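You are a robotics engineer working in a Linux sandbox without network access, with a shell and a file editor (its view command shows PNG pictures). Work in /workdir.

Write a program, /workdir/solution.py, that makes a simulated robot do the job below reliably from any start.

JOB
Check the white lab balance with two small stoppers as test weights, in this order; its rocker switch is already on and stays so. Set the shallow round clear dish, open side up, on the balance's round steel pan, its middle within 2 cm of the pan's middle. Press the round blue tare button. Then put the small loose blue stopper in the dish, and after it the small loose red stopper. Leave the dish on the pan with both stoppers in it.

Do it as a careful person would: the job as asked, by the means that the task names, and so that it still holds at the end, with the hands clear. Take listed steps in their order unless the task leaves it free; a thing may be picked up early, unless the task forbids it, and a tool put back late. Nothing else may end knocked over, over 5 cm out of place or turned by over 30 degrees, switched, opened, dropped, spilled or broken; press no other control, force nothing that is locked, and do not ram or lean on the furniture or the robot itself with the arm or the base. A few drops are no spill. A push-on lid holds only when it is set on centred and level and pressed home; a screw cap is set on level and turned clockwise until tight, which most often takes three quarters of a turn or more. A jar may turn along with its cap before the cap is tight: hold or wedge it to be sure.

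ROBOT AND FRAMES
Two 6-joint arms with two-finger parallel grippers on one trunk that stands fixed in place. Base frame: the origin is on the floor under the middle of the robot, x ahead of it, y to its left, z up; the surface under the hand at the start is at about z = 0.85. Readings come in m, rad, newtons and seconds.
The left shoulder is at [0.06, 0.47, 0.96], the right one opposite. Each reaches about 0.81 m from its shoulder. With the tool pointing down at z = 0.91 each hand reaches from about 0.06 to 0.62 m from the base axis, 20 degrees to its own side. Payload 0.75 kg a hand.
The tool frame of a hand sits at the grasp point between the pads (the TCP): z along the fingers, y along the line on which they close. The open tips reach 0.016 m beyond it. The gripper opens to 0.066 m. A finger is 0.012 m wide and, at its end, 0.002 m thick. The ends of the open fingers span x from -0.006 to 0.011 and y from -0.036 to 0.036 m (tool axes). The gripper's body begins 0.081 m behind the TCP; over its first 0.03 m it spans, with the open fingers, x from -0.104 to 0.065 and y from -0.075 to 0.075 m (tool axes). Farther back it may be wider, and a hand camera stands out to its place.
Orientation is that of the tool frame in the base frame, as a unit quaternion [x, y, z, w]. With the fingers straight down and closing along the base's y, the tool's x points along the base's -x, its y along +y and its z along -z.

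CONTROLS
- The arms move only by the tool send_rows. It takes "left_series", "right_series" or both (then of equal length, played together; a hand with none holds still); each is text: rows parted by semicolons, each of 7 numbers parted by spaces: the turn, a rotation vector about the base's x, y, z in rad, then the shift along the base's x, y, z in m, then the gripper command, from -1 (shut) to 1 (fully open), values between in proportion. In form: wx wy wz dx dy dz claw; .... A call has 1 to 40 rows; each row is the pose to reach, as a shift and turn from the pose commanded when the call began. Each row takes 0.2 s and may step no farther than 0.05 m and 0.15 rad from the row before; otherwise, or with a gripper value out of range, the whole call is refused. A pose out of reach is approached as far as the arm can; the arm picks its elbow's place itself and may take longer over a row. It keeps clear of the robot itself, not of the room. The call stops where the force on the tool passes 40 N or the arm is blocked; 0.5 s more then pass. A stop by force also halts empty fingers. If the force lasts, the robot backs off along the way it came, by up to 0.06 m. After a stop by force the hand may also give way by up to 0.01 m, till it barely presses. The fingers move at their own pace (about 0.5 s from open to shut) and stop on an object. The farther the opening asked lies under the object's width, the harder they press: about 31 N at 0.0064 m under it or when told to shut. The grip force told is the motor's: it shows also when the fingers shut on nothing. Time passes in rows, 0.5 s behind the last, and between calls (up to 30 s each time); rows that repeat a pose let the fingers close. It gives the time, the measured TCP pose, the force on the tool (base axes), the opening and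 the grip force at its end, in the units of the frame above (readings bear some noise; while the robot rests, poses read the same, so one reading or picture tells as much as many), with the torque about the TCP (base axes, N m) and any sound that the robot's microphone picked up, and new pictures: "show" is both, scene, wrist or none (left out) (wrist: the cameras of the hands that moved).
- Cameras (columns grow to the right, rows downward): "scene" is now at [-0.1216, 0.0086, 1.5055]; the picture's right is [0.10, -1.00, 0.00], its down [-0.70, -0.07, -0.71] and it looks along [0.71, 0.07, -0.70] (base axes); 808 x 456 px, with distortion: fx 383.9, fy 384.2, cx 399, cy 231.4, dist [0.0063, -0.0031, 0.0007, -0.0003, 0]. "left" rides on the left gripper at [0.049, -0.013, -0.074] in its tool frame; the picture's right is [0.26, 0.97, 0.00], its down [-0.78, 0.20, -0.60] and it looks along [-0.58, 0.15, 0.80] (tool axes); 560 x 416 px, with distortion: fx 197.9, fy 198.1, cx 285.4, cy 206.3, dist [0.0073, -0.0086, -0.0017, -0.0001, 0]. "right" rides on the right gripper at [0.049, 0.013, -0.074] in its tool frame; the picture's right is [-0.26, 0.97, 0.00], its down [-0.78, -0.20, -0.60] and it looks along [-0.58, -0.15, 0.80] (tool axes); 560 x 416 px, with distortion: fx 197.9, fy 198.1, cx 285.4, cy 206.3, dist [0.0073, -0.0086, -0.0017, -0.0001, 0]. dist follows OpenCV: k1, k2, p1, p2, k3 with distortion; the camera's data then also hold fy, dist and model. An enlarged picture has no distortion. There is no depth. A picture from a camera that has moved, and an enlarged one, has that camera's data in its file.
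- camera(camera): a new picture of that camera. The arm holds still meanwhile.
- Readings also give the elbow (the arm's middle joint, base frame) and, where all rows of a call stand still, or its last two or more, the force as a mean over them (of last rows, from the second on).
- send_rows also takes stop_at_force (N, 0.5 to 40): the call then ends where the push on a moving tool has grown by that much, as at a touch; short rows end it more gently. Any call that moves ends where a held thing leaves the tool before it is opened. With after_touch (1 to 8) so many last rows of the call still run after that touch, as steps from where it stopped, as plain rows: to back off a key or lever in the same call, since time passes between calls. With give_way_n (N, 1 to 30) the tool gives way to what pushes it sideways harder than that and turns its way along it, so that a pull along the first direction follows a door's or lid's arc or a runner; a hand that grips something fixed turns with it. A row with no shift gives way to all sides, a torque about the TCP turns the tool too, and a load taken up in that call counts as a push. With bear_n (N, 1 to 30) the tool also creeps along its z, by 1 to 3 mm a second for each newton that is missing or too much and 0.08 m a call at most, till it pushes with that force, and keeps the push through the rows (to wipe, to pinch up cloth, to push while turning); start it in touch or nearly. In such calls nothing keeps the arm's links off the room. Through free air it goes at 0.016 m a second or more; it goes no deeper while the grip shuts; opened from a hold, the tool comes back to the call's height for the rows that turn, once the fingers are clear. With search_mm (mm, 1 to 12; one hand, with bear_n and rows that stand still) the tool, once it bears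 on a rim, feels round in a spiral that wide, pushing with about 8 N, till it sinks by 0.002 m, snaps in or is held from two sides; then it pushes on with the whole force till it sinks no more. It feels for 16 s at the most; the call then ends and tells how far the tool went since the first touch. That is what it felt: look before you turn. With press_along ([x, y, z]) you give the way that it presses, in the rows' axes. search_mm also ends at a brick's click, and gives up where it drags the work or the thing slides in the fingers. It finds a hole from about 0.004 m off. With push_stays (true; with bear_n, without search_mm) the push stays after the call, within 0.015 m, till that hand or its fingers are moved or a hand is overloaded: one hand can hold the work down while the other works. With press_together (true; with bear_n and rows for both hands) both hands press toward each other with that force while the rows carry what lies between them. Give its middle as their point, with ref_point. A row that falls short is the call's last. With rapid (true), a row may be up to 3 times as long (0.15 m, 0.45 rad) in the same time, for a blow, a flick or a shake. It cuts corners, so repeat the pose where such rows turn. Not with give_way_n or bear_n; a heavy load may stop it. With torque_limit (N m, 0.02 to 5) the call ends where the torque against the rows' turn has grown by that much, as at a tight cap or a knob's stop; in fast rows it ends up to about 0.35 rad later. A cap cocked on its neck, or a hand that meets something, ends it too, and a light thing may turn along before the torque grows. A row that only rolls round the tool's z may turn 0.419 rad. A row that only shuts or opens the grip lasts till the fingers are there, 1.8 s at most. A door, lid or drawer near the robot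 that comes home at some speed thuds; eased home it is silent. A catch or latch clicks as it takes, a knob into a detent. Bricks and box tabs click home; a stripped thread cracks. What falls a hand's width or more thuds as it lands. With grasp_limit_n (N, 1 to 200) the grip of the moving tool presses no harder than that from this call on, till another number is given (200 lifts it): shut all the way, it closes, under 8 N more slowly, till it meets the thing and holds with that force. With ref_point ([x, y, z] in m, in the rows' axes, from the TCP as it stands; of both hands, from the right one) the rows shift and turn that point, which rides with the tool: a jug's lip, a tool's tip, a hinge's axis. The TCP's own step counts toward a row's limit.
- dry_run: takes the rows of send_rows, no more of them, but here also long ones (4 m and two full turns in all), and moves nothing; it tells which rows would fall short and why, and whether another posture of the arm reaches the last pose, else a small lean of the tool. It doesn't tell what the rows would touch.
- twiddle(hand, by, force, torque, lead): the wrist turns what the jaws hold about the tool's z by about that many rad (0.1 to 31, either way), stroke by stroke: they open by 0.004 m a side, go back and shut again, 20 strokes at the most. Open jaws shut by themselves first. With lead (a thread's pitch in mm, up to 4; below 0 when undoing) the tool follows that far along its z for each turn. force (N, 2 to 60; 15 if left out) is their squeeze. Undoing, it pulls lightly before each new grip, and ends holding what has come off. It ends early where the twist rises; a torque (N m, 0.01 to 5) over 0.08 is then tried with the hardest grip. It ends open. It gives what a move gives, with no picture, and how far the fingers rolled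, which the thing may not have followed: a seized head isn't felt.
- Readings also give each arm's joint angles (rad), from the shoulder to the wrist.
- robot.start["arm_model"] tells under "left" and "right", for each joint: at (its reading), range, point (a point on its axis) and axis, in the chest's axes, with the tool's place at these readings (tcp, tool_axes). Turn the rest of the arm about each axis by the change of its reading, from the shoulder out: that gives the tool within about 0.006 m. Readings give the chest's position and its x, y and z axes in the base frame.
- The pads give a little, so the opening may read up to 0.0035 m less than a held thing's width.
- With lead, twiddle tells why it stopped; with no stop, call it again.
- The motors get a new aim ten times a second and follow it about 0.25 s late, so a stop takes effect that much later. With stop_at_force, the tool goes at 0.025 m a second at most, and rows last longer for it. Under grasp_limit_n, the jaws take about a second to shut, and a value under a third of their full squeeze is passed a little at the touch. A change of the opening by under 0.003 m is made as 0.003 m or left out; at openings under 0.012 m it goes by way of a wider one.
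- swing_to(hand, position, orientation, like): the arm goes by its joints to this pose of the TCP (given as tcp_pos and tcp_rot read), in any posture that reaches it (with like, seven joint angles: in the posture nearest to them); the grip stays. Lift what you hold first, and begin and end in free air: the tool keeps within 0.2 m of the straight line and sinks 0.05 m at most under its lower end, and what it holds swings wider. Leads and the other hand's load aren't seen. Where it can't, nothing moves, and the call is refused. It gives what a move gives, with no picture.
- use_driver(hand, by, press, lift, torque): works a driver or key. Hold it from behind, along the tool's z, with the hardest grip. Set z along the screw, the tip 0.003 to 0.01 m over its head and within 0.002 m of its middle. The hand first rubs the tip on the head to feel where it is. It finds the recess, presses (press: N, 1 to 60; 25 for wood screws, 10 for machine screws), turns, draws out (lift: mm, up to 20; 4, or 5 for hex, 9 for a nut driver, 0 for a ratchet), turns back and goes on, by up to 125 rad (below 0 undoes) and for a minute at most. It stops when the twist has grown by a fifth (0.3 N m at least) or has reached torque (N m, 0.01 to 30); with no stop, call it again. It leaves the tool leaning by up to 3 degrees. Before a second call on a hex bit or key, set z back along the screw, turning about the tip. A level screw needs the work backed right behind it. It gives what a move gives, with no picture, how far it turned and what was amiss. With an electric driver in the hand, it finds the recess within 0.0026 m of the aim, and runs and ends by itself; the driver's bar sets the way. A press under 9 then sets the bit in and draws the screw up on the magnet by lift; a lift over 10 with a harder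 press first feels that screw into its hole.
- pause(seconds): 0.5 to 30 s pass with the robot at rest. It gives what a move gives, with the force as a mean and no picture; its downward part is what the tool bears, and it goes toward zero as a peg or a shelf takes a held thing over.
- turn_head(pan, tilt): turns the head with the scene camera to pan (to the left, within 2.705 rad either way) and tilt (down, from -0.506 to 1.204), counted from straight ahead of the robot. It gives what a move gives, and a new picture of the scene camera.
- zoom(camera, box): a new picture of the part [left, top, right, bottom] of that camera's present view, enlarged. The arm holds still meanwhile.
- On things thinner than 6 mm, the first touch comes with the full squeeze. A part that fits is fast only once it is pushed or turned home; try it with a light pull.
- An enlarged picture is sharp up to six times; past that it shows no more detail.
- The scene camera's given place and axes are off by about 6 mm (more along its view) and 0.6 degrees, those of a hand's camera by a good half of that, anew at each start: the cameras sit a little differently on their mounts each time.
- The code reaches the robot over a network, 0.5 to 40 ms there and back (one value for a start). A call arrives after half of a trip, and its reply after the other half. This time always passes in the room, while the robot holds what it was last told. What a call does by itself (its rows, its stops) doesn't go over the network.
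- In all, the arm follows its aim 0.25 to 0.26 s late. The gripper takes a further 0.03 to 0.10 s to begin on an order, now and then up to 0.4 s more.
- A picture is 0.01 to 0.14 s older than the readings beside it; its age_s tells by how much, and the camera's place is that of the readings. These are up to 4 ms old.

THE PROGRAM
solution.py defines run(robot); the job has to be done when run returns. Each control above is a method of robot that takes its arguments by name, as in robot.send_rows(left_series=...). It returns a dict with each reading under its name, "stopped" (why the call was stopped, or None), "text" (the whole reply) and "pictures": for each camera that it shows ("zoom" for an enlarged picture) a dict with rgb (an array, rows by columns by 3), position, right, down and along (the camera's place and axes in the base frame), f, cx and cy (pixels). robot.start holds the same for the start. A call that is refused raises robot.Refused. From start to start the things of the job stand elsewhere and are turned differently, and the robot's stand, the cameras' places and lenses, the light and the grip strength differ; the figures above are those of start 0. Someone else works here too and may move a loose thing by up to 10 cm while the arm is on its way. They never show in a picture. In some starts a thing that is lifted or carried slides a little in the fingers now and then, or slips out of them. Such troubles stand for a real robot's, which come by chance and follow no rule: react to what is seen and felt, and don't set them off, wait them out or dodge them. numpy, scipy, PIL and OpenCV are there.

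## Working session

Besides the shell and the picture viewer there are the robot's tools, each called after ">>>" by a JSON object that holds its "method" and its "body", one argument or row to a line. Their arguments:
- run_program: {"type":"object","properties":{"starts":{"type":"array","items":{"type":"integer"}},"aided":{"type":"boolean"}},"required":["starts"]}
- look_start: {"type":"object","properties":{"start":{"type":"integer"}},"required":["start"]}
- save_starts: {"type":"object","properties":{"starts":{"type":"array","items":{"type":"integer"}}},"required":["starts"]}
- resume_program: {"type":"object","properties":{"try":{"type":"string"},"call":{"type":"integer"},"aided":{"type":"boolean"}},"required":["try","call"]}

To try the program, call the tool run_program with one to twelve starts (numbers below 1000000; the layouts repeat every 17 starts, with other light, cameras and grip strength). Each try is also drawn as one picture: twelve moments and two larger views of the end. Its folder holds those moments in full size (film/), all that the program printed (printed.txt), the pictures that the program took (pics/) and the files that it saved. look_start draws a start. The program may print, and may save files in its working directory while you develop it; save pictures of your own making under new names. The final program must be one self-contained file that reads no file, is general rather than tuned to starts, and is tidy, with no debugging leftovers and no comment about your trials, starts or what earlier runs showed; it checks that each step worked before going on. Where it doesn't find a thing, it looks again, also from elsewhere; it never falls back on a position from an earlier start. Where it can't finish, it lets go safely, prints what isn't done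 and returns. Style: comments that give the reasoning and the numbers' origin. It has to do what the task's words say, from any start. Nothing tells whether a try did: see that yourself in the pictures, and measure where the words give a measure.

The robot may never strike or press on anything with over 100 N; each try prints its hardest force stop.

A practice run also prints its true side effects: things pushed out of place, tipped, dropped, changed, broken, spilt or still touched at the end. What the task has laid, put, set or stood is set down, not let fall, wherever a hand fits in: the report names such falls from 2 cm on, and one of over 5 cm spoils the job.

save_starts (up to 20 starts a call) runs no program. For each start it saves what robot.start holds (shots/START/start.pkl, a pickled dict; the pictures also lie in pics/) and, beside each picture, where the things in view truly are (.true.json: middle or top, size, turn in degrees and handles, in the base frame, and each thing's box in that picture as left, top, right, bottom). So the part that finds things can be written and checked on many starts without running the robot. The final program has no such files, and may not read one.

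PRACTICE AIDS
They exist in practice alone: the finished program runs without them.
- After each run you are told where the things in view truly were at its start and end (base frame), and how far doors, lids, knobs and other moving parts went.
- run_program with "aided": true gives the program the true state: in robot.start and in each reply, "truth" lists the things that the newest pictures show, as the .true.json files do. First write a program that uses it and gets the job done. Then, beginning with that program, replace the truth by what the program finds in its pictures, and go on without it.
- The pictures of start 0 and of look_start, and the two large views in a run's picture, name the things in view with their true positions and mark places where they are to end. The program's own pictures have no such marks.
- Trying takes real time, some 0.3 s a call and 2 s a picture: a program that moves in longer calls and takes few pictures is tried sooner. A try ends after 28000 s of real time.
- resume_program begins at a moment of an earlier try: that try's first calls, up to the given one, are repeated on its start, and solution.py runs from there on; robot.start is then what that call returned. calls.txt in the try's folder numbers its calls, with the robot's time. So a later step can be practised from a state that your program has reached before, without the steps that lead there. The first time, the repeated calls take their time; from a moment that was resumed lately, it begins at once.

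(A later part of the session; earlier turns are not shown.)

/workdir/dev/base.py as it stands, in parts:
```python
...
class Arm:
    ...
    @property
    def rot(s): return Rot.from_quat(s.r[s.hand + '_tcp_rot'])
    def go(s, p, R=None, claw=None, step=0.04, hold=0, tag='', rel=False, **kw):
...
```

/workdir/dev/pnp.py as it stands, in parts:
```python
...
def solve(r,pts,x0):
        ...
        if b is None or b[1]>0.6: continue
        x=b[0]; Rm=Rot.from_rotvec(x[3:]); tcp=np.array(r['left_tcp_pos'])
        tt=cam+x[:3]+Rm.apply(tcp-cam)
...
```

>>> {"method": "run_program", "body": {
  "starts": [5,12],
  "aided": true
}}

```text
start 5: the program ran to its end; ended at 37 s after 33 calls; force stops 0; side effects: none; picture: runs/004_start5/film.png
truly, at the start (base frame, m): petri dish middle [0.304, 0.208, 0.857], turned 37.0 degrees; balance pan top [0.62, 0.26, 0.913], turned -90.0 degrees; balance tare button middle [0.51, 0.226, 0.904], slid to -0.0 (shut 0.0, open 0.002); spare stopper middle [0.305, -0.041, 0.859], turned 165.0 degrees; spare stopper middle [0.325, 0.09, 0.859], turned -77.0 degrees; glass thermometer middle [0.41, -0.005, 0.854], turned 0.0 degrees; hotplate stir dial middle [0.488, -0.055, 0.9], turned to 0.0 degrees (shut 0.0, open 180.0); hotplate heat dial middle [0.488, 0.035, 0.9], turned to 270.0 degrees (shut 270.0, open 0.0); block heater power switch middle [0.477, -0.184, 0.878], turned to -9.0 degrees (shut -9.0, open 9.0); balance power switch middle [0.51, 0.195, 0.903], turned to 9.0 degrees (shut -9.0, open 9.0); block heater timer button middle [0.477, -0.228, 0.878], slid to -0.0 (shut 0.0, open 0.002); block heater temperature dial middle [0.468, -0.308, 0.883], turned to 0.0 degrees (shut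 0.0, open 110.0); hotplate middle [0.63, -0.01, 0.9], turned -90.0 degrees; lab balance middle [0.585, 0.26, 0.878], turned -90.0 degrees; balance pan middle [0.62, 0.26, 0.907], turned -90.0 degrees; block heater middle [0.57, -0.25, 0.91], turned -90.0 degrees
truly, at the end (base frame, m): petri dish middle [0.304, 0.208, 0.857], turned 37.0 degrees; balance pan top [0.62, 0.26, 0.913], turned -90.0 degrees; balance tare button middle [0.51, 0.226, 0.904], slid to -0.0 (shut 0.0, open 0.002); spare stopper middle [0.305, -0.041, 0.859], turned 165.0 degrees; spare stopper middle [0.325, 0.09, 0.859], turned -77.0 degrees; glass thermometer middle [0.41, -0.005, 0.854], turned 0.0 degrees; hotplate stir dial middle [0.488, -0.055, 0.9], turned to 0.0 degrees (shut 0.0, open 180.0); hotplate heat dial middle [0.488, 0.035, 0.9], turned to 270.0 degrees (shut 270.0, open 0.0); block heater power switch middle [0.477, -0.184, 0.878], turned to -9.0 degrees (shut -9.0, open 9.0); block heater timer button middle [0.477, -0.228, 0.878], slid to -0.0 (shut 0.0, open 0.002); balance power switch middle [0.51, 0.195, 0.903], turned to 9.0 degrees (shut -9.0, open 9.0); hotplate middle [0.63, -0.01, 0.9], turned -90.0 degrees; block heater middle [0.57, -0.25, 0.91], turned -90.0 degrees; lab balance middle [0.585, 0.26, 0.878], turned -90.0 degrees; balance pan middle [0.62, 0.26, 0.907], turned -90.0 degrees; colorimeter zero button middle [0.51, -0.423, 0.912], slid to -0.0 (shut 0.0, open 0.002)
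truly, parts that move: balance tare button slides from 0 (shut) to 2 (open) mm: -0 at the start, -0 to -0 on the way, -0 at the end; hotplate stir dial turns from 0 (shut) to 180 (open) degrees: 0 at the start, 0 to 0 on the way, 0 at the end; hotplate heat dial turns from 270 (shut) to 0 (open) degrees: 270 at the start, 270 to 270 on the way, 270 at the end; block heater power switch turns from -9 (shut) to 9 (open) degrees: -9 at the start, -9 to -9 on the way, -9 at the end; balance power switch turns from -9 (shut) to 9 (open) degrees: 9 at the start, 9 to 9 on the way, 9 at the end; block heater timer button slides from 0 (shut) to 2 (open) mm: -0 at the start, -0 to -0 on the way, -0 at the end; block heater temperature dial turns from 0 (shut) to 110 (open) degrees: 0 at the start, 0 to 0 on the way, 0 at the end; colorimeter lid turns from 0 (shut) to 100 (open) degrees: -0 at the start, -0 to -0 on the way, -0 at the end

start 12: the program ran to its end; ended at 23 s after 26 calls; force stops 0; side effects: none; picture: runs/004_start12/film.png
truly, at the start (base frame, m): petri dish middle [0.3, 0.129, 0.857], turned -118.0 degrees; balance pan top [0.62, 0.26, 0.913], turned -90.0 degrees; balance tare button middle [0.51, 0.226, 0.904], slid to -0.0 (shut 0.0, open 0.002); spare stopper middle [0.291, -0.114, 0.859], turned 36.0 degrees; spare stopper middle [0.439, 0.234, 0.859], turned -164.0 degrees; glass thermometer middle [0.41, -0.005, 0.854], turned 0.0 degrees; hotplate stir dial middle [0.488, -0.055, 0.9], turned to 0.0 degrees (shut 0.0, open 180.0); hotplate heat dial middle [0.488, 0.035, 0.9], turned to 270.0 degrees (shut 270.0, open 0.0); block heater power switch middle [0.478, -0.184, 0.878], turned to -9.0 degrees (shut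 -9.0, open 9.0); balance power switch middle [0.51, 0.195, 0.903], turned to 9.0 degrees (shut -9.0, open 9.0); block heater temperature dial middle [0.468, -0.308, 0.883], turned to 0.0 degrees (shut 0.0, open 110.0); hotplate middle [0.63, -0.01, 0.9], turned -90.0 degrees; lab balance middle [0.585, 0.26, 0.878], turned -90.0 degrees; balance pan middle [0.62, 0.26, 0.907], turned -90.0 degrees; block heater middle [0.57, -0.25, 0.91], turned -90.0 degrees
truly, at the end (base frame, m): petri dish middle [0.3, 0.129, 0.857], turned -118.0 degrees; balance pan top [0.62, 0.26, 0.913], turned -90.0 degrees; balance tare button middle [0.51, 0.226, 0.904], slid to -0.0 (shut 0.0, open 0.002); spare stopper middle [0.291, -0.114, 0.859], turned 36.0 degrees; spare stopper middle [0.439, 0.234, 0.859], turned -164.0 degrees; glass thermometer middle [0.41, -0.005, 0.854], turned 0.0 degrees; hotplate stir dial middle [0.488, -0.055, 0.9], turned to 0.0 degrees (shut 0.0, open 180.0); block heater power switch middle [0.478, -0.184, 0.878], turned to -9.0 degrees (shut -9.0, open 9.0); block heater timer button middle [0.477, -0.228, 0.878], slid to -0.0 (shut 0.0, open 0.002); hotplate heat dial middle [0.488, 0.035, 0.9], turned to 270.0 degrees (shut 270.0, open 0.0); block heater temperature dial middle [0.468, -0.308, 0.883], turned to 0.0 degrees (shut 0.0, open 110.0); block heater middle [0.57, -0.25, 0.91], turned -90.0 degrees; hotplate middle [0.63, -0.01, 0.9], turned -90.0 degrees; balance power switch middle [0.51, 0.195, 0.903], turned to 9.0 degrees (shut -9.0, open 9.0); colorimeter zero button middle [0.51, -0.423, 0.912], slid to -0.0 (shut 0.0, open 0.002); colorimeter read button middle [0.51, -0.461, 0.912], slid to -0.0 (shut 0.0, open 0.002)
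truly, parts that move: balance tare button slides from 0 (shut) to 2 (open) mm: -0 at the start, -0 to -0 on the way, -0 at the end; hotplate stir dial turns from 0 (shut) to 180 (open) degrees: 0 at the start, 0 to 0 on the way, 0 at the end; hotplate heat dial turns from 270 (shut) to 0 (open) degrees: 270 at the start, 270 to 270 on the way, 270 at the end; block heater power switch turns from -9 (shut) to 9 (open) degrees: -9 at the start, -9 to -9 on the way, -9 at the end; balance power switch turns from -9 (shut) to 9 (open) degrees: 9 at the start, 9 to 9 on the way, 9 at the end; block heater temperature dial turns from 0 (shut) to 110 (open) degrees: 0 at the start, 0 to 0 on the way, 0 at the end; colorimeter power switch turns from -9 (shut) to 9 (open) degrees: -9 at the start, -9 to -9 on the way, -9 at the end; colorimeter lid turns from 0 (shut) to 100 (open) degrees: -0 at the start, -0 to -0 on the way, -0 at the end
```

```bash
cd /workdir; ls runs; cat > dev/show.py <<'EOF'
import sys,pickle,re
from PIL import Image, ImageDraw
def show(items,out,cols,scale=1.0):
    w=int(max(i.shape[1] for _,i in items)*scale); h=int(max(i.shape[0] for _,i in items)*scale)
    W=Image.new('RGB',(w*cols,h*((len(items)+cols-1)//cols)))
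    for j,(t,a) in enumerate(items):
        i=Image.fromarray(a); i=i.resize((int(i.width*scale),int(i.height*scale)),Image.LANCZOS)
        ImageDraw.Draw(i).text((3,3),t,fill=(255,255,0)); W.paste(i,((j%cols)*w,(j//cols)*h))
    W.save(out)
if __name__=='__main__':
    items=[]
    for run in sys.argv[5:]:
        for t,r in pickle.load(open(f'runs/{run}/log.pkl','rb')):
            if re.search(sys.argv[4],t):
                for c,p in (r.get('pictures') or {}).items(): items.append((t,p['rgb']))
    show(items,sys.argv[1],int(sys.argv[2]),float(sys.argv[3]))
EOF
python3 dev/show.py /tmp/a.png 2 0.9 'grip|wide1' 004_start5; python3 dev/show.py /tmp/b.png 4 0.75 'dishz|redz|bluez' 004_start5 004_start12
```

```text
002_start1
003_start1
003_start13
003_start5
003_start8
004_start12
004_start5
```

View /tmp/a.png

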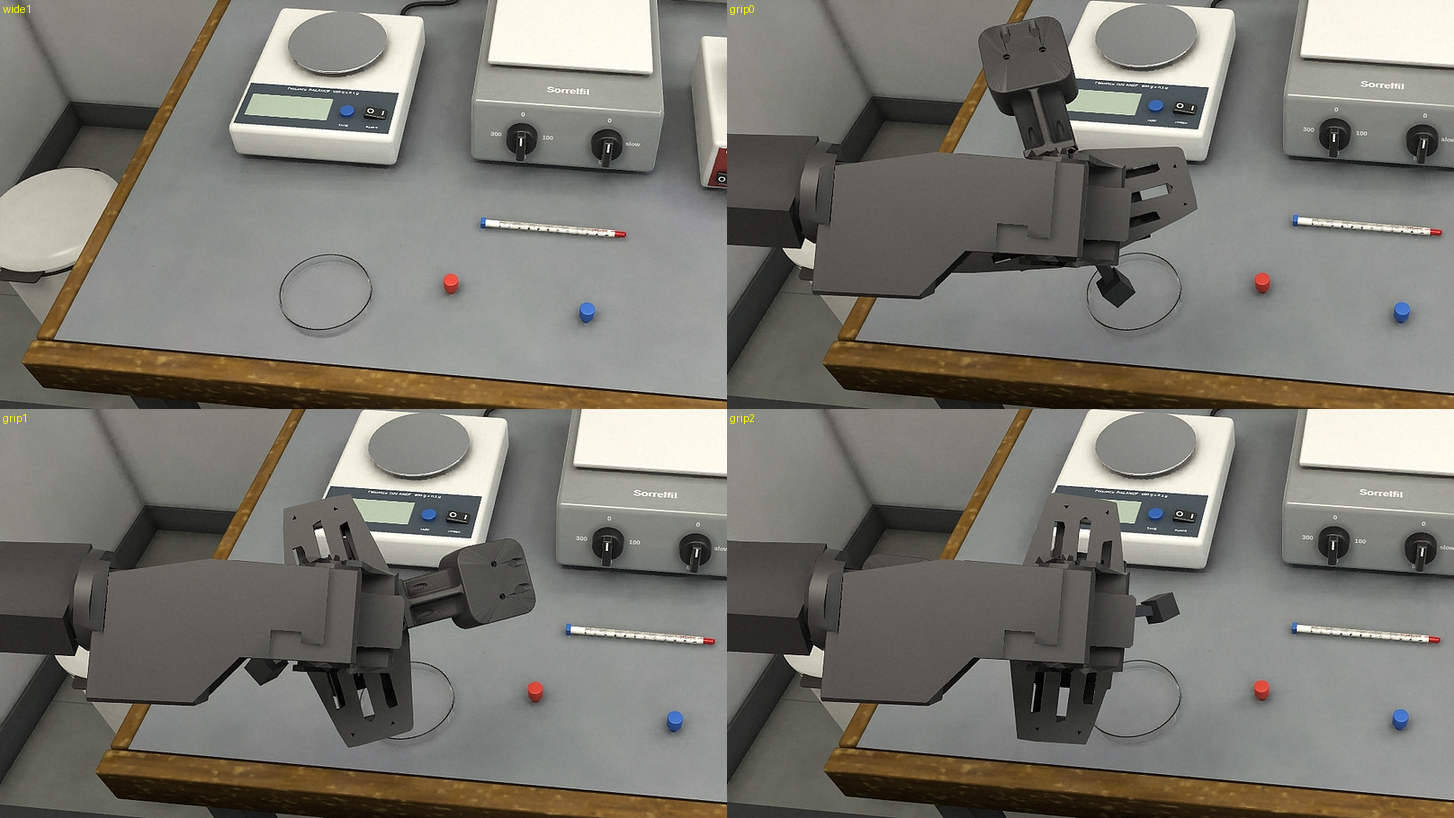

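View /tmp/b.png

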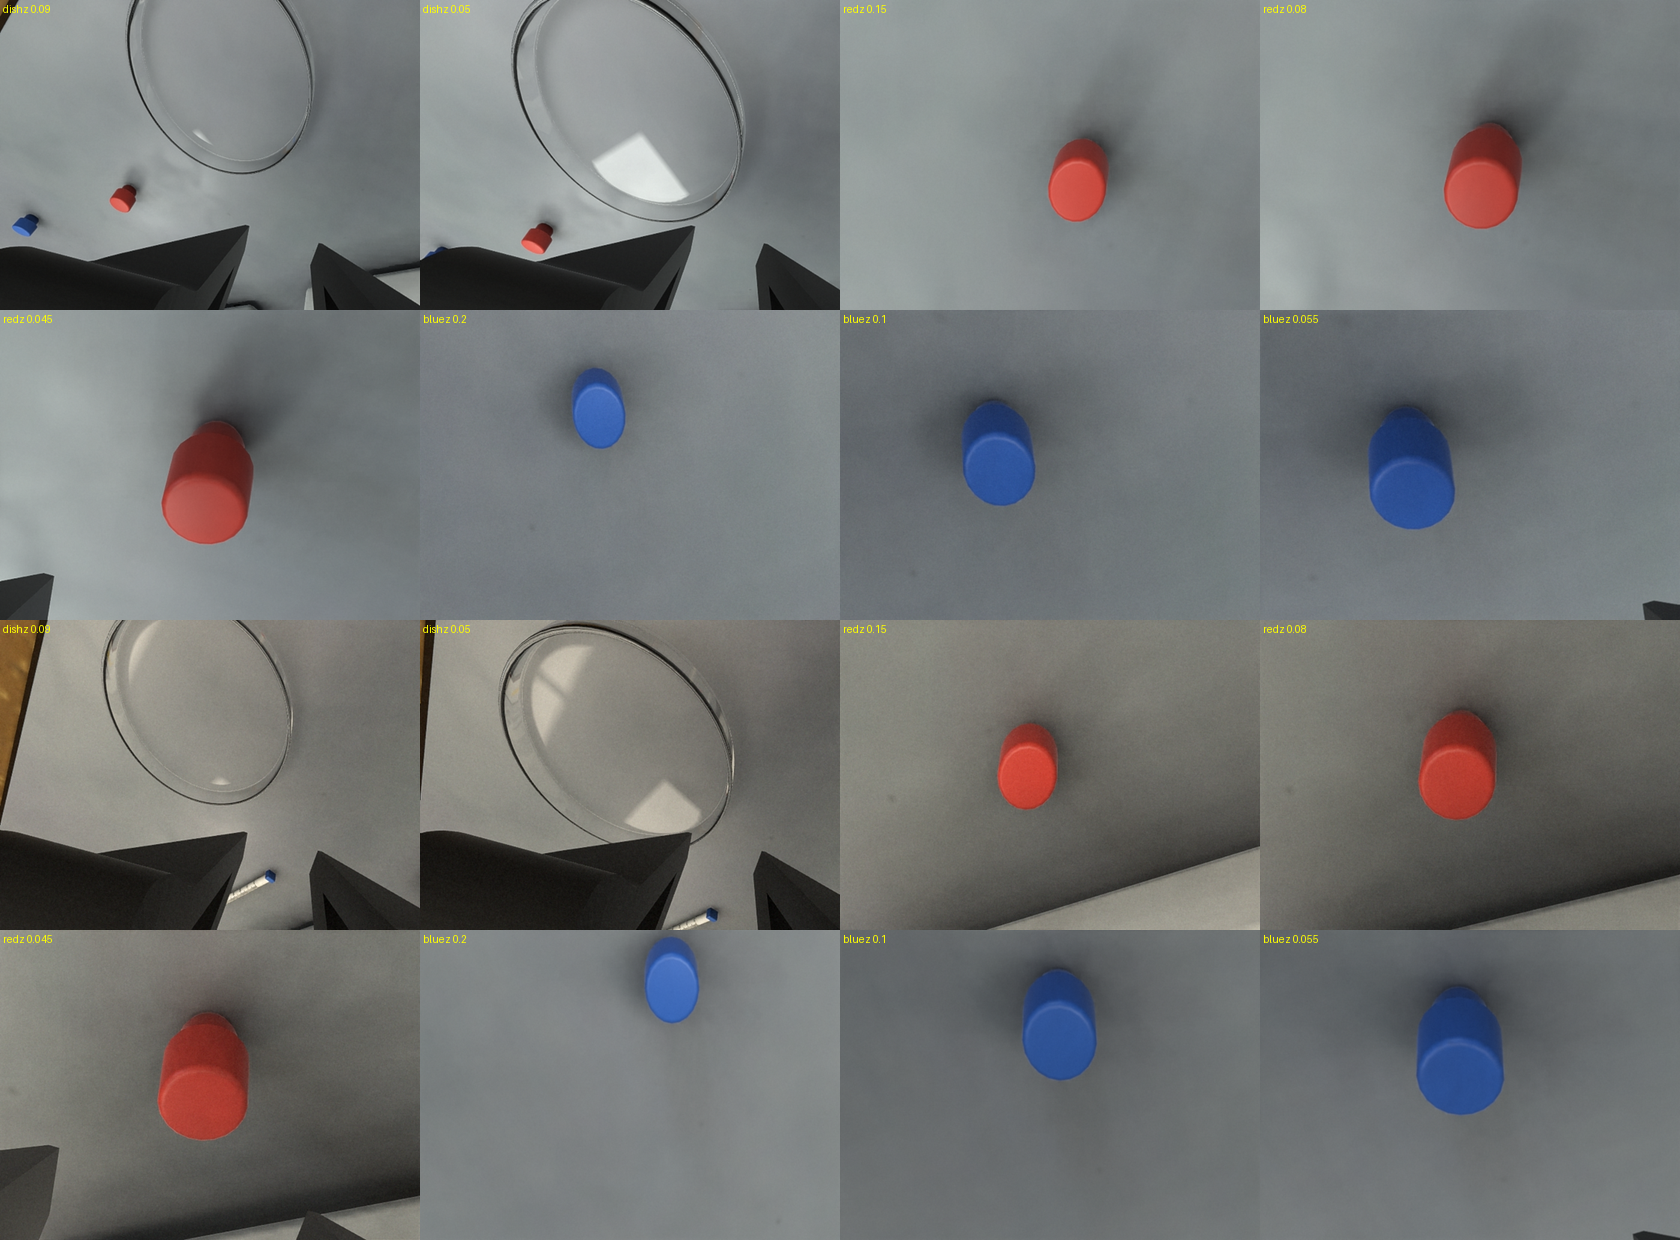

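```bash
mkdir -p /workdir/src; cd /workdir; cat > src/1_geometry.py <<'EOF'
"""Check the lab balance: dish on the pan, tare, blue stopper in, red stopper in.

The head camera surveys the bench before every step; what it sees decides the next
step, so a thing that was moved or has slipped is simply fetched again. The arms are
soft and their readings are off by degrees, so every grip, press and setting down is
steered by the hand's own camera, against things of known size.

Units: metres, radians, newtons. A pose is a 4 x 4 matrix in the base frame.
"""
import itertools
import math
from dataclasses import dataclass

import cv2
import numpy as np
from scipy import ndimage
from scipy.spatial.transform import Rotation

# ---------------------------------------------------------------- sizes of the things

BENCH = 0.85                # height of the work surface, from the robot's description

# The dish is 88 mm wide and 14 mm high; its rim shows as a dark line just inside.
DISH_RADIUS, DISH_HEIGHT, DISH_FLOOR = 0.0434, 0.014, 0.0015

# A stopper is 19 mm long: a 14 mm head with rounded edges on a 9 mm plug. The list
# gives (height, radius) of its outline's corners, from the middle of the head.
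STOPPER_OUTLINE = [(0.0058, 0.0061), (0.0049, 0.0069), (-0.0049, 0.0069),
                   (-0.0058, 0.0061), (-0.0128, 0.0043)]
STOPPER_RADIUS = 0.007

# The balance in its own frame: origin on its top face under the tare button's middle,
# x to its back, y to its left. Rectangles are (x from, x to, y from, y to), measured
# on enlarged pictures of it.
BALANCE_TOP = BENCH + 0.052
BODY = (-0.035, 0.185, -0.056, 0.124)
PANEL = (-0.028, 0.039, -0.051, 0.119)
DISPLAY = (-0.0135, 0.0225, 0.020, 0.112)
BUTTON_TOP = np.array([0.0, 0.0, 0.005])
PAN_TOP = np.array([0.110, 0.034, 0.011])
PAN_RADIUS = 0.058

UP = np.array([0.0, 0.0, 1.0])


class Setback(Exception):
    """A step did not work out; the next survey shows how to go on."""


# ---------------------------------------------------------------- geometry

def turn(vector):
    """Rotation matrix of a rotation vector."""
    return cv2.Rodrigues(np.asarray(vector, float))[0]


def turn_between(start, end):
    """Rotation vector that takes the rotation of one pose to that of another."""
    return Rotation.from_matrix(end[:3, :3] @ start[:3, :3].T).as_rotvec()


def make_pose(position, rotation=np.eye(3)):
    pose = np.eye(4)
    pose[:3, :3], pose[:3, 3] = rotation, position
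    return pose


def nudged(pose, shift, spin=(0.0, 0.0, 0.0)):
    """The pose shifted, and turned about its own origin, both in base axes."""
    return make_pose(pose[:3, 3] + shift, turn(spin) @ pose[:3, :3])


def place(pose, points):
    """Points given in a pose's frame, in the base frame."""
    return np.asarray(points) @ pose[:3, :3].T + pose[:3, 3]


def local(pose, points):
    """Points given in the base frame, in a pose's frame."""
    return (np.asarray(points) - pose[:3, 3]) @ pose[:3, :3]


def unit(vectors):
    return vectors / np.maximum(np.linalg.norm(vectors, axis=-1, keepdims=True), 1e-12)


def flat_distance(a, b):
    return float(np.linalg.norm(np.subtract(a[:2], b[:2])))


def circle(count):
    """Unit vectors round the z axis."""
    angles = np.arange(count) * 2 * math.pi / count
    return np.stack([np.cos(angles), np.sin(angles), np.zeros(count)], axis=1)


def within(rectangle, points, margin=0.0):
    x0, x1, y0, y1 = rectangle
    x, y = points[..., 0], points[..., 1]
    return (x > x0 - margin) & (x < x1 + margin) & (y > y0 - margin) & (y < y1 + margin)


def corners(rectangle):
    """A rectangle's corners, anticlockwise from above, the first one repeated."""
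    x0, x1, y0, y1 = rectangle
    return np.array([[x0, y0, 0], [x1, y0, 0], [x1, y1, 0], [x0, y1, 0], [x0, y0, 0]], float)


def along_lines(lines, count):
    """Points and directions along the sides of polylines, clear of their corners."""
    parts = np.linspace(0.12, 0.88, count)[:, None]
    sides = [(a, b) for line in lines for a, b in zip(line[:-1], line[1:])]
    return (np.vstack([a + parts * (b - a) for a, b in sides]),
            np.vstack([np.tile(unit(b - a), (count, 1)) for a, b in sides]))


EOF
cat > src/2_vision.py <<'EOF'
# ---------------------------------------------------------------- pictures

class View:
    """A picture with its camera's pose (x right, y down, z along the view)."""

    def __init__(self, picture):
        self.rgb = picture['rgb']
        self.focal = np.array([picture['f'], picture.get('fy', picture['f'])])
        self.centre = np.array([picture['cx'], picture['cy']])
        if 'dist' in picture:
            lens = np.eye(3)
            lens[:2, :2], lens[:2, 2] = np.diag(self.focal), self.centre
            self.rgb = cv2.undistort(self.rgb, lens, np.asarray(picture['dist'], float))
        axes = np.column_stack([picture[name] for name in ('right', 'down', 'along')])
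        self.pose = make_pose(picture['position'], axes)
        self.size = np.array(self.rgb.shape[1::-1])
        # In log brightness an edge has the same contrast in any light; the 12 grey
        # levels added keep the grain of black areas from counting.
        self.light = np.log(self.rgb.astype(np.float32).mean(axis=2) + 12)
        self.clear = np.ones_like(self.light)       # 0 where the robot's fingers are

    @property
    def origin(self):
        return self.pose[:3, 3]

    def project(self, points):
        seen = local(self.pose, points)
        return seen[..., :2] / np.maximum(seen[..., 2:], 1e-4) * self.focal + self.centre

    def ray(self, pixels):
        flat = (np.asarray(pixels, float) - self.centre) / self.focal
        return unit(flat @ self.pose[:3, :2].T + self.pose[:3, 2])

    def on_level(self, pixels, height):
        ray = self.ray(pixels)
        return self.origin + ray * (height - self.origin[2]) / np.minimum(ray[..., 2:], -1e-3)

    def shows(self, pixels):
        return sample(self.clear, pixels, outside='constant') > 0.99

    def hide(self, points):
        """Rule out the part of the picture that the hull of these points covers."""
        pixels = np.clip(self.project(points), -5000, 5000).astype(np.int32)
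        cv2.fillConvexPoly(self.clear, cv2.convexHull(pixels), 0.0)


def sample(image, pixels, outside='nearest'):
    return ndimage.map_coordinates(image, [pixels[..., 1], pixels[..., 0]], order=1, mode=outside)


def step_strength(profiles):
    """Rise of brightness across an edge; the profiles have two samples per pixel."""
    return ndimage.gaussian_filter1d(profiles, 2.0, axis=-1, order=1) * 5


def line_strength(profiles):
    """How much darker a thin line is than both its sides, 3 pixels away."""
    smooth = ndimage.gaussian_filter1d(profiles, 1.4, axis=-1)
    return np.minimum(np.roll(smooth, 6, axis=-1), np.roll(smooth, -6, axis=-1)) - smooth


def across(view, points, directions):
    """Pixels of an outline, and its normals to the left of its run as seen."""
    pixels = view.project(points)
    run = unit(view.project(points + 1e-4 * directions) - pixels)
    return pixels, np.stack([run[:, 1], -run[:, 0]], axis=1)


def fit_outline(view, outline, guess, spread, strength, least, reaches):
    """Move a rigid outline onto the edges that a picture shows near it.

    spread holds how far the guess may be off (three shifts, three turns); reaches are
    the pixels searched to either side, round by round. Returns the pose and the share
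    of the outline's visible points that lie on an edge stronger than `least`.
    """
    points, directions = outline
    change = np.zeros(6)
    for reach in reaches:
        pose = nudged(guess, change[:3], change[3:])
        pixels, normals = across(view, place(pose, points), directions @ pose[:3, :3].T)
        steps = np.arange(-reach - 3, reach + 3.01, 0.5)
        probes = pixels[:, None] + steps[:, None] * normals[:, None]
        sideways = normals[:, None, ::-1] * [1, -1]
        profiles = np.mean([sample(view.light, probes + k * sideways) for k in (-1, 0, 1)], axis=0)
        response = strength(profiles)[:, 6:-6]
        visible = view.shows(pixels + 2 * normals) & view.shows(pixels - 2 * normals)
        found = visible & (response.max(axis=1) > least)
        if found.sum() < 0.2 * len(points):
            return guess, 0.0
        edges = (pixels + steps[6:-6][response.argmax(axis=1), None] * normals)[found]

        def misses(trial):
            moved = place(nudged(guess, trial[:3], trial[3:]), points[found])
            return ((view.project(moved) - edges) * normals[found]).sum(axis=1)

        for _ in range(5):
            # Gauss-Newton with Cauchy weights, so that stray edges lose their say.
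            miss = misses(change)
            slopes = np.stack([misses(change + d) - miss for d in np.eye(6) * 1e-5], axis=1) / 1e-5
            weighted = slopes.T / (1 + (miss / max(0.7, reach / 4)) ** 2)
            prior = 1 / np.square(spread)
            change -= np.linalg.solve(weighted @ slopes + np.diag(prior), weighted @ miss + prior * change)
    share = (np.abs(misses(change)) < 1.5).sum() / visible.sum()
    return nudged(guess, change[:3], change[3:]), share


def colour_blobs(view, colour):
    """Outlines (pixels) of the patches of strong blue or red.

    The ratio is about 0.55 on stoppers and button, and under 0.25 on the bench, its
    wooden edge and the balance's dark panel, in any light.
    """
    red, green, blue = cv2.GaussianBlur(view.rgb.astype(np.float32), (0, 0), 0.8).transpose(2, 0, 1)
    strong, weak = (blue, red) if colour == 'blue' else (red, green)
    mask = ((strong - weak) / (strong + weak + 12) > 0.34).astype(np.uint8)
    outlines, _ = cv2.findContours(mask, cv2.RETR_EXTERNAL, cv2.CHAIN_APPROX_NONE)
    return [outline[:, 0].astype(np.float32) for outline in outlines if len(outline) >= 16]


def blob_middle(blob):
    moments = cv2.moments(cv2.convexHull(blob))
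    return np.array([moments['m10'], moments['m01']]) / max(moments['m00'], 1e-6)


def blob_width(view, blob, point):
    """Diameter of a ball at this point that would cover as many pixels."""
    offset = local(view.pose, point)
    slant = offset[2] / np.linalg.norm(offset)
    area = cv2.contourArea(blob) + len(blob) / 2
    return 2 * math.sqrt(max(area * slant, 0.0) / math.pi) * offset[2] / view.focal[0]


# ---------------------------------------------------------------- the balance

# Both rectangles run so that their bright side lies to the left.
BALANCE_EDGES = along_lines([corners(DISPLAY), corners(PANEL)[::-1]], 16)


def balance_pattern():
    """Spots on the balance's top, and whether each is light: display, panel, white body."""
    x, y = np.meshgrid(np.arange(PANEL[0] + 0.003, PANEL[1] + 0.014, 0.005),
                       np.arange(PANEL[2] + 0.004, PANEL[3] - 0.002, 0.008))
    spots = np.stack([x.ravel(), y.ravel(), np.zeros(x.size)], axis=1)
    return spots, (within(DISPLAY, spots) | ~within(PANEL, spots)).astype(float)


def find_balance(view, headings, doubt):
    """Pose of the balance, or None.

    Each blue patch of the right size is tried as the tare button, with the pattern of
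    panel and display laid round it at the given headings. doubt is how far the
    camera's own pose may be off (shift, turn).
    """
    spots, lightness = balance_pattern()
    best, best_match = None, 0.5
    for blob in colour_blobs(view, 'blue'):
        button = view.on_level(blob_middle(blob), BALANCE_TOP + BUTTON_TOP[2] / 2)
        if not 0.010 < blob_width(view, blob, button) < 0.023:
            continue
        leans = (-doubt[1], 0.0, doubt[1]) if doubt[1] > 0.03 else (0.0,)
        ranges = (-doubt[0], 0.0, doubt[0]) if doubt[1] > 0.03 else (0.0,)
        for heading, roll, pitch, farther in itertools.product(headings, leans, leans, ranges):
            pose = make_pose(button - BUTTON_TOP / 2 + farther * unit(button - view.origin),
                             turn([roll, pitch, 0.0]) @ turn(heading * UP))
            pixels = view.project(place(pose, spots))
            seen = view.shows(pixels)
            if seen.mean() < 0.5 or np.ptp(lightness[seen]) == 0:
                continue
            light = sample(view.light, pixels[seen])
            match = np.corrcoef(light, lightness[seen])[0, 1] if np.ptp(light) > 0 else 0.0
            if match > best_match:
                best, best_match = pose, match
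    if best is None:
        return None
    reach = 0.006 * view.focal[0] / np.linalg.norm(best[:3, 3] - view.origin)      # 6 mm
    pose, share = fit_outline(view, BALANCE_EDGES, best, [doubt[0]] * 3 + [doubt[1]] * 2 + [0.1],
                              step_strength, 0.15, (round(reach), round(reach / 2), 2, 2))
    return pose if share > 0.6 else None


# ---------------------------------------------------------------- the dish

DISH_RIM = (DISH_RADIUS * circle(120), np.cross(UP, circle(120)))


def fit_dish(view, guess, doubt, reaches=(5, 3, 2, 2)):
    """Pose of the middle of the dish's rim, and the share of the rim that was seen."""
    return fit_outline(view, DISH_RIM, guess, [doubt[0]] * 3 + [doubt[1]] * 2 + [1e-3],
                       line_strength, 0.06, reaches)


def find_dish(view, around, extent, doubt):
    """Pose of a level dish's rim at the height of `around`, within `extent` of it, or None."""
    cell = 0.001
    rim = round(DISH_RADIUS / cell)
    half = round(extent / cell)
    steps = np.arange(-half - rim, half + rim + 1) * cell
    grid = around + np.stack(np.broadcast_arrays(steps[:, None], steps, 0.0), axis=-1)
    pixels = view.project(grid)
    smooth = cv2.GaussianBlur(view.light, (0, 0), 0.8)
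    lines = cv2.morphologyEx(smooth, cv2.MORPH_BLACKHAT, np.ones((5, 5), np.uint8))
    # Seen from above, the rim is a circle of known size. Each point of it votes with
    # its darkness, capped so that a few black marks cannot outvote a whole faint ring,
    # less that of the ground 5 mm inside, so that busy areas score nothing.
    lines = np.minimum(sample(cv2.dilate(lines, np.ones((2, 2), np.uint8)), pixels), 0.2) * view.shows(pixels)
    kernel = np.zeros((2 * rim + 1, 2 * rim + 1), np.float32)
    for radius, sign in ((rim, 1), (rim - 5, -1)):
        np.add.at(kernel, tuple(np.round(rim + radius * circle(360)[:, :2]).astype(int).T), sign / 360)
    votes = cv2.filter2D(lines.astype(np.float32), -1, kernel)[rim:-rim, rim:-rim]
    best, best_share = None, 0.55
    for _ in range(3):
        row, column = np.unravel_index(votes.argmax(), votes.shape)
        pose, share = fit_dish(view, make_pose(grid[row + rim, column + rim]), doubt)
        if share > best_share:
            best, best_share = pose, share
        cv2.circle(votes, (int(column), int(row)), 4, -1.0, -1)
    return best


# ---------------------------------------------------------------- the stoppers

STOPPER_POINTS = np.vstack([radius * circle(32) + height * UP for height, radius in STOPPER_OUTLINE])


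@dataclass
class Stopper:
    pose: np.ndarray        # origin in the middle of the head, z from plug to head
    misfit: float           # how far the seen outline is from the model's, in metres

    @property
    def lying(self):
        return abs(self.pose[2, 2]) < 0.5

    @property
    def depth(self):
        """How far its lowest point is under the middle of its head."""
        return -(STOPPER_POINTS @ self.pose[2, :3]).min()


def fit_stopper(view, blob, near):
    """The stopper whose outline is this patch; its size tells how far away it is.

    Outlines are compared by their extent in 24 directions. It is tried standing,
    upside down, and lying at eight headings.
    """
    directions = circle(24)[:, :2].T
    extent = (blob @ directions).max(axis=0) + 0.3      # border pixels lie just inside the edge
    pixel = local(view.pose, near)[2] / view.focal[0]

    def fit(rotation, may_spin):
        def posed(trial):
            return make_pose(near + trial[:3], turn(trial[3] * may_spin * UP) @ rotation)

        def misses(trial):
            return (view.project(place(posed(trial), STOPPER_POINTS)) @ directions).max(axis=0) - extent

        change = np.zeros(4)
        for _ in range(6):
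            miss = misses(change)
            slopes = np.stack([misses(change + d) - miss for d in np.eye(4) * 1e-5], axis=1) / 1e-5
            weighted = slopes.T / (1 + np.abs(miss))
            step = np.linalg.solve(weighted @ slopes + np.diag([1, 1, 1, 10]), weighted @ miss)
            change -= np.clip(step, [-0.05, -0.05, -0.05, -0.3], [0.05, 0.05, 0.05, 0.3])
        return Stopper(posed(change), np.abs(misses(change)).mean() * pixel)

    standing = fit(np.eye(3), False)
    if standing.misfit < 0.00015:
        return standing
    others = [fit(turn([math.pi, 0, 0]), False)]
    others += [fit(turn(k * math.pi / 4 * UP) @ turn([0, math.pi / 2, 0]), True) for k in range(8)]
    other = min(others, key=lambda stopper: stopper.misfit)
    return other if other.misfit < 0.6 * standing.misfit else standing


EOF
cat > dev/lib.py <<'EOF'
import glob, pickle, sys, time
for _f in sorted(glob.glob('/workdir/src/*.py')): exec(compile(open(_f).read(), _f, 'exec'))
np.set_printoptions(suppress=True, linewidth=200, precision=4)
def load(run): return pickle.load(open(f'/workdir/runs/{run}/log.pkl','rb'))
def truth(r, name): return [x for x in r['truth'] if x['name'] == name]
def dots(img, px, col=(0,255,0), r=1):
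    for u in np.asarray(px).reshape(-1,2):
        if np.abs(u).max()<5000: cv2.circle(img, tuple(int(round(v*16)) for v in u), r*16 if r else 8, col, -1, cv2.LINE_AA, 4)
sys.path.insert(0,'/workdir/dev')
from show import show
EOF
cat > /tmp/a.py <<'EOF'
exec(open('/workdir/dev/lib.py').read())
for run in ['002_start1','003_start1','003_start5','003_start8','003_start13','004_start5','004_start12']:
    L=load(run); D=dict(L); s=L[0][1]
    for tag in ['zoom wide','wide1','zoom bal','bal']:
        if tag not in D: continue
        v=View(D[tag]['pictures']['zoom']); t=time.time()
        B=find_balance(v,np.arange(0,6.28,0.07),(0.006,0.01)); t1=time.time()-t
        print(run,tag,'bal',None if B is None else (B[:3,3]-[.51,.226,.902],np.degrees(turn_between(np.eye(4),B)).round(2)),'%.2f'%t1)
        if 'bal' in tag: continue
        t=time.time(); d=find_dish(v,np.array([.4,.1,BENCH+DISH_HEIGHT]),.3,(0.006,.01)); t1=time.time()-t
        print('    dish',None if d is None else (d[:3,3]-truth(s,'petri dish')[0]['centre']-[0,0,.007],fit_dish(v,d,(.006,.01))[1]),'%.2f'%t1)
        for c,tr in zip(('blue','red'),truth(s,'spare stopper')):
            for b in colour_blobs(v,c):
                p=v.on_level(blob_middle(b),BENCH+.011); w=blob_width(v,b,p)
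                if .006<w<.03:
                    S=fit_stopper(v,b,p)
                    print('   ',c,p,'w %.1f'%(w*1000),'err',(p-tr['centre'])[:2],'misfit %.2f'%(S.misfit*1000),S.pose[:3,2].round(1),'z %.3f'%S.pose[2,3])
EOF
python3 /tmp/a.py
```

```text
002_start1 zoom wide bal (array([ 0.0145, -0.0011, -0.0008]), array([-0.04,  0.01, -0.2 ])) 0.03
    dish (array([ 0.0069, -0.0023,  0.0018]), np.float64(0.9916666666666667)) 0.09
    blue [0.4153 0.0645 0.861 ] w 6.6 err [-0.0237  0.0205] misfit 20.80 [0. 0. 1.] z 0.561
    blue [0.4508 0.0408 0.861 ] w 16.7 err [ 0.0118 -0.0032] misfit 0.11 [0. 0. 1.] z 0.846
    blue [0.5702 0.2394 0.861 ] w 16.8 err [0.1312 0.1954] misfit 0.60 [ 0. -1.  0.] z 0.767
    red [ 0.4124 -0.0771  0.861 ] w 7.1 err [-0.0226 -0.3491] misfit 46.75 [0. 0. 1.] z 0.561
    red [ 0.4975 -0.2547  0.861 ] w 9.2 err [ 0.0625 -0.5267] misfit 16.97 [-0.1  1.   0. ] z 0.561
    red [ 0.5043 -0.2231  0.861 ] w 9.1 err [ 0.0693 -0.4951] misfit 13.37 [0. 0. 1.] z 0.561
    red [ 0.5269 -0.2834  0.861 ] w 11.5 err [ 0.0919 -0.5554] misfit 0.81 [-0.2 -1.   0. ] z 0.808
    red [ 0.5255 -0.3276  0.861 ] w 23.5 err [ 0.0905 -0.5996] misfit 0.61 [-0.6  0.8  0. ] z 1.072
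    red [ 0.5262 -0.2523  0.861 ] w 15.4 err [ 0.0912 -0.5243] misfit 1.34 [-0.2  1.   0. ] z 1.002
    red [ 0.526  -0.2301  0.861 ] w 7.3 err [ 0.091  -0.5021] misfit 74.98 [0. 0. 1.] z 0.561
    red [ 0.5351 -0.2987  0.861 ] w 10.5 err [ 0.1001 -0.5707] misfit 1.28 [0. 0. 1.] z 0.821
    red [ 0.5264 -0.2178  0.861 ] w 8.5 err [ 0.0914 -0.4898] misfit 12.29 [ 0.5 -0.9  0. ] z 0.561
    red [0.4486 0.2714 0.861 ] w 15.6 err [ 0.0136 -0.0006] misfit 0.26 [0. 0. 1.] z 0.803
    red [ 0.5237 -0.2003  0.861 ] w 22.7 err [ 0.0887 -0.4723] misfit 0.96 [0.4 0.9 0. ] z 1.103
002_start1 zoom bal bal (array([ 0.0143, -0.0014, -0.0009]), array([ 0.05, -0.09, -0.35])) 0.02
003_start1 zoom wide bal (array([ 0.0145, -0.0011, -0.0006]), array([-0.11, -0.05, -0.28])) 0.03
    dish (array([ 0.0073, -0.0023,  0.0017]), np.float64(1.0)) 0.08
    blue [0.4156 0.0645 0.861 ] w 6.8 err [-0.0234  0.0205] misfit 19.37 [0. 0. 1.] z 0.561
    blue [0.451 0.041 0.861] w 16.8 err [ 0.012 -0.003] misfit 0.16 [0. 0. 1.] z 0.845
    blue [0.5705 0.2397 0.861 ] w 16.6 err [0.1315 0.1957] misfit 0.54 [ 0. -1.  0.] z 0.757
    red [ 0.413 -0.077  0.861] w 7.4 err [-0.022 -0.349] misfit 43.05 [0. 0. 1.] z 0.561
    red [ 0.5257 -0.3269  0.861 ] w 23.7 err [ 0.0907 -0.5989] misfit 0.64 [ 0.4 -0.9  0. ] z 1.060
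    red [0.4485 0.2713 0.861 ] w 15.5 err [ 0.0135 -0.0007] misfit 0.27 [0. 0. 1.] z 0.801
    red [ 0.5268 -0.2511  0.861 ] w 27.0 err [ 0.0918 -0.5231] misfit 48.36 [0. 0. 1.] z 1.161
    red [ 0.5257 -0.1977  0.861 ] w 22.2 err [ 0.0907 -0.4697] misfit 1.29 [0.3 1.  0. ] z 1.086
003_start5 zoom wide bal (array([ 0.0068,  0.0086, -0.0005]), array([0.01, 0.05, 0.42])) 0.03
    dish (array([0.0006, 0.0051, 0.0027]), np.float64(1.0)) 0.08
    blue [ 0.3094 -0.0364  0.861 ] w 15.1 err [0.0044 0.0046] misfit 0.12 [0. 0. 1.] z 0.799
    blue [0.562  0.2499 0.861 ] w 14.9 err [0.257  0.2909] misfit 0.51 [ 0.1 -1.   0. ] z 0.669
    red [0.3294 0.0958 0.861 ] w 15.2 err [0.0044 0.0058] misfit 0.19 [0. 0. 1.] z 0.794
    red [ 0.4077 -0.0681  0.861 ] w 7.4 err [ 0.0827 -0.1581] misfit 39.64 [0. 0. 1.] z 0.561
    red [ 0.5023 -0.249   0.861 ] w 18.3 err [ 0.1773 -0.339 ] misfit 0.82 [-0.3  0.9  0. ] z 0.975
    red [ 0.5227 -0.2407  0.861 ] w 29.8 err [ 0.1977 -0.3307] misfit 22.20 [0. 0. 1.] z 1.161
    red [ 0.5382 -0.2747  0.861 ] w 8.1 err [ 0.2132 -0.3647] misfit 77.01 [0. 0. 1.] z 0.561
003_start8 zoom wide bal (array([0.0099, 0.0192, 0.0036]), array([ 0.43, -0.04,  1.08])) 0.03
    dish (array([0.003 , 0.0138, 0.0073]), np.float64(0.9833333333333333)) 0.07
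    blue [0.2685 0.0243 0.861 ] w 15.6 err [0.0095 0.0113] misfit 0.16 [0. 0. 1.] z 0.826
    blue [0.5708 0.2629 0.861 ] w 16.8 err [0.3118 0.2499] misfit 0.67 [-0.6  0.8  0. ] z 0.773
    red [ 0.416  -0.0612  0.861 ] w 6.2 err [ 0.011  -0.3672] misfit 50.25 [0. 0. 1.] z 0.561
    red [0.4155 0.3267 0.861 ] w 15.2 err [0.0105 0.0207] misfit 0.27 [0. 0. 1.] z 0.784
    red [ 0.5328 -0.3097  0.861 ] w 21.6 err [ 0.1278 -0.6157] misfit 0.68 [ 0.4 -0.9  0. ] z 1.021
003_start13 zoom wide bal (array([ 0.0171, -0.0041, -0.0064]), array([-0.47,  0.08, -0.79])) 0.03
    dish (array([ 0.0097, -0.0039, -0.0045]), np.float64(0.9833333333333333)) 0.07
    blue [ 0.3104 -0.1204  0.861 ] w 15.2 err [ 0.0064 -0.0034] misfit 0.20 [0. 0. 1.] z 0.803
    blue [0.5662 0.2341 0.861 ] w 15.4 err [0.2622 0.3511] misfit 0.46 [ 0. -1.  0.] z 0.704
    red [0.3055 0.2714 0.861 ] w 15.2 err [ 0.0115 -0.0046] misfit 0.15 [0. 0. 1.] z 0.798
    red [ 0.4101 -0.0779  0.861 ] w 7.5 err [ 0.1161 -0.3539] misfit 45.04 [0. 0. 1.] z 0.561
004_start5 wide1 bal (array([ 0.0069,  0.0086, -0.0003]), array([0.11, 0.09, 0.32])) 0.03
    dish (array([0.001 , 0.0051, 0.0024]), np.float64(0.9916666666666667)) 0.07
    blue [ 0.3095 -0.0366  0.861 ] w 15.4 err [0.0045 0.0044] misfit 0.17 [0. 0. 1.] z 0.812
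    blue [0.4091 0.0729 0.861 ] w 6.4 err [0.1041 0.1139] misfit 23.53 [0. 0. 1.] z 0.561
    blue [0.5627 0.2503 0.861 ] w 15.4 err [0.2577 0.2913] misfit 0.50 [-0.1  1.   0. ] z 0.700
    red [0.3298 0.0957 0.861 ] w 15.7 err [0.0048 0.0057] misfit 0.11 [0. 0. 1.] z 0.822
    red [ 0.4079 -0.0682  0.861 ] w 8.0 err [ 0.0829 -0.1582] misfit 33.45 [0. 0. 1.] z 0.561
    red [ 0.5198 -0.1784  0.861 ] w 18.4 err [ 0.1948 -0.2684] misfit 1.74 [0. 0. 1.] z 1.053
004_start5 bal bal (array([ 0.0069,  0.0084, -0.0004]), array([ 0.21, -0.  ,  0.33])) 0.02
004_start12 wide1 bal (array([ 0.0069,  0.0027, -0.0054]), array([-0.06,  0.58, -0.07])) 0.03
    dish (array([ 0.0015,  0.0006, -0.0019]), np.float64(1.0)) 0.07
    blue [ 0.2921 -0.114   0.861 ] w 14.5 err [ 0.0011 -0.    ] misfit 0.14 [0. 0. 1.] z 0.779
    blue [0.5571 0.2421 0.861 ] w 14.2 err [0.2661 0.3561] misfit 0.53 [0. 1. 0.] z 0.626
    red [ 0.4036 -0.0729  0.861 ] w 7.9 err [-0.0354 -0.3069] misfit 35.27 [0. 0. 1.] z 0.561
    red [0.441 0.235 0.861] w 16.4 err [0.002 0.001] misfit 0.14 [0. 0. 1.] z 0.837
    red [ 0.5046 -0.1779  0.861 ] w 14.2 err [ 0.0656 -0.4119] misfit 3.26 [ 1.  -0.3  0. ] z 1.106
004_start12 bal bal (array([ 0.0089,  0.003 , -0.0074]), array([0.22, 0.6 , 0.18])) 0.02
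```

```bash
cd /workdir; cat > dev/fingers.py <<'EOF'
exec(open('/workdir/dev/lib.py').read())
from scipy.optimize import least_squares
items=[]
def tool(r,h): return make_pose(r[h+'_tcp_pos'],Rotation.from_quat(r[h+'_tcp_rot']).as_matrix())
def add(key,pic,T,w):
    v=View(pic); v.pose=np.linalg.inv(T)@v.pose; items.append((key,v,w))
for i in range(17):
    s=pickle.load(open(f'shots/{i}/start.pkl','rb'))
    for h in('left','right'): add((i,h),s['pictures'][h],tool(s,h),s[h+'_width'])
print(items[0][1].pose, items[1][1].pose)
nom={h:np.mean([v.pose for k,v,w in items if k[1]==h],axis=0) for h in('left','right')}
for i in(1,5,8,13):
    L=load(f'003_start{i}')
    for (t0,r0),(t,r) in zip(L,L[1:]):
        if t.startswith('zoom fingers'):
            add((i,'left'),r['pictures']['zoom'],tool(r0,'left'),r0['left_width'])
for i in(5,12):
    for t,r in load(f'004_start{i}'):
        for h in('left','right'):
            if t!='start' and h in (r.get('pictures') or {}): add((i,h),r['pictures'][h],tool(r,h),r[h+'_width'])
for k,v,w in items: v.pose=nom[k[1]].copy()
keys=sorted(set(k for k,_,_ in items))
def lines(g,w):
    xa,xb,t,x1,y1,x3=g
    out=[]
    for sg in(-1,1):
        pts=[[x1,y1,-0.012],[xa,t,.016],[xa,0,.016],[xb,0,.016],[x3,0,-.02]]
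        P=np.array(pts)+[0,w/2,0]; P[:,1]*=sg
        segs=[P[0:2]] if w<0.01 else [P[0:2],P[2:4],P[3:5]]
        out+= segs if sg<0 else [s[::-1] for s in segs]
    return along_lines(out,10)
g=np.array([.005,-.005,.002,.011,.019,-.014]); M=np.zeros((len(keys),3))
for reach in(9,6,4,3,2):
    E=[]
    for k,v,w in items:
        P,D=lines(g,w); px,n=across(v,P+M[keys.index(k)],D); sc=v.focal[0]/198
        st=np.arange(-reach*sc-3,reach*sc+3.01,.5); pr=sample(v.light,px[:,None]+st[:,None]*n[:,None]); re=step_strength(pr)[:,6:-6]
        ok=v.shows(px)&(re.max(1)>.3)
        E.append((px+st[6:-6][re.argmax(1),None]*n,n,ok,sc))
    def res(x):
        g=x[:6]; M=x[6:].reshape(-1,3); r=[M.ravel()/.002,(M[:,:].mean(0))/.0002]
        for (k,v,w),(e,n,ok,sc) in zip(items,E):
            r.append((((v.project(lines(g,w)[0]+M[keys.index(k)])-e)*n).sum(1))[ok]/sc**.5*2)
        return np.concatenate(r)
    s=least_squares(res,np.r_[g,M.ravel()],loss='soft_l1',x_scale=1e-3,max_nfev=8); g=s.x[:6]; M=s.x[6:].reshape(-1,3)
    print(reach,g*1000,np.median(np.abs(s.fun))/2,M.mean(0)*1000,M.std(0)*1000)
print(np.c_[[k[0] for k in keys],M*1000].round(1)[::2].T)
out=[]
for k,v,w in [items[j] for j in(0,1,37,38,39,-1)]:
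    im=(255*(v.rgb/255)**.6).astype(np.uint8); dots(im,v.project(lines(g,w)[0]+M[keys.index(k)]),r=1); out.append((str(k),im))
show(out,'/tmp/a.png',3)
EOF
python3 dev/fingers.py
```

```text
[[ 0.2554 -0.7751 -0.5777  0.0478]
 [ 0.9668  0.2055  0.1518 -0.0129]
 [ 0.001  -0.5973  0.802  -0.0738]
 [ 0.      0.      0.      1.    ]] [[-0.255  -0.7758 -0.5772  0.0477]
 [ 0.9669 -0.2042 -0.1528  0.0141]
 [ 0.0007 -0.5971  0.8023 -0.0733]
 [ 0.      0.      0.      1.    ]]
9 [  7.0005  -1.3662   1.9535  11.1815  18.2228 -10.2257] 1.3894019886088211 [ 0.2787 -0.3483 -0.0709] [1.3758 1.4165 0.6706]
6 [ 7.9348 -2.381  -0.0666 12.4212 15.3005 -8.8161] 0.4780024802338335 [ 0.3479 -0.5064  0.0576] [2.1473 2.0558 1.6384]
4 [ 7.6179 -2.6099  0.3865 13.4666 12.1454 -8.2699] 0.39150442198719887 [ 0.2411 -0.481   0.67  ] [2.4787 2.1074 3.3997]
3 [ 7.8596 -2.4166  0.3102 13.5545 12.5379 -7.9653] 0.44366969147340307 [ 0.0493 -0.4665  0.6149] [2.5276 2.1185 3.4022]
2 [ 7.8636 -2.3966  0.3883 13.5791 12.5608 -7.8426] 0.46360239160732997 [ 0.0031 -0.4676  0.6552] [2.5481 2.1275 3.4232]
[[ 0.   1.   2.   3.   4.   5.   6.   7.   8.   9.  10.  11.  12.  13.  14.  15.  16. ]
 [-2.5 -2.5 -1.4 -2.5  0.7 -0.3  2.3 -1.5 -0.5  3.3 -4.2 -2.1  3.9  2.6  0.7 -1.3  0.9]
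 [-2.5  1.6 -0.2 -2.6 -4.2 -1.4 -0.7 -4.4  3.  -0.1  1.3  1.4 -2.5 -3.3 -0.2 -2.2 -0. ]
 [ 2.9  0.2 -1.1  6.4  1.1  0.3 -0.4  2.8 -1.9 -1.4  2.1  1.9  1.4  0.   0.8  1.3  5.3]]
```

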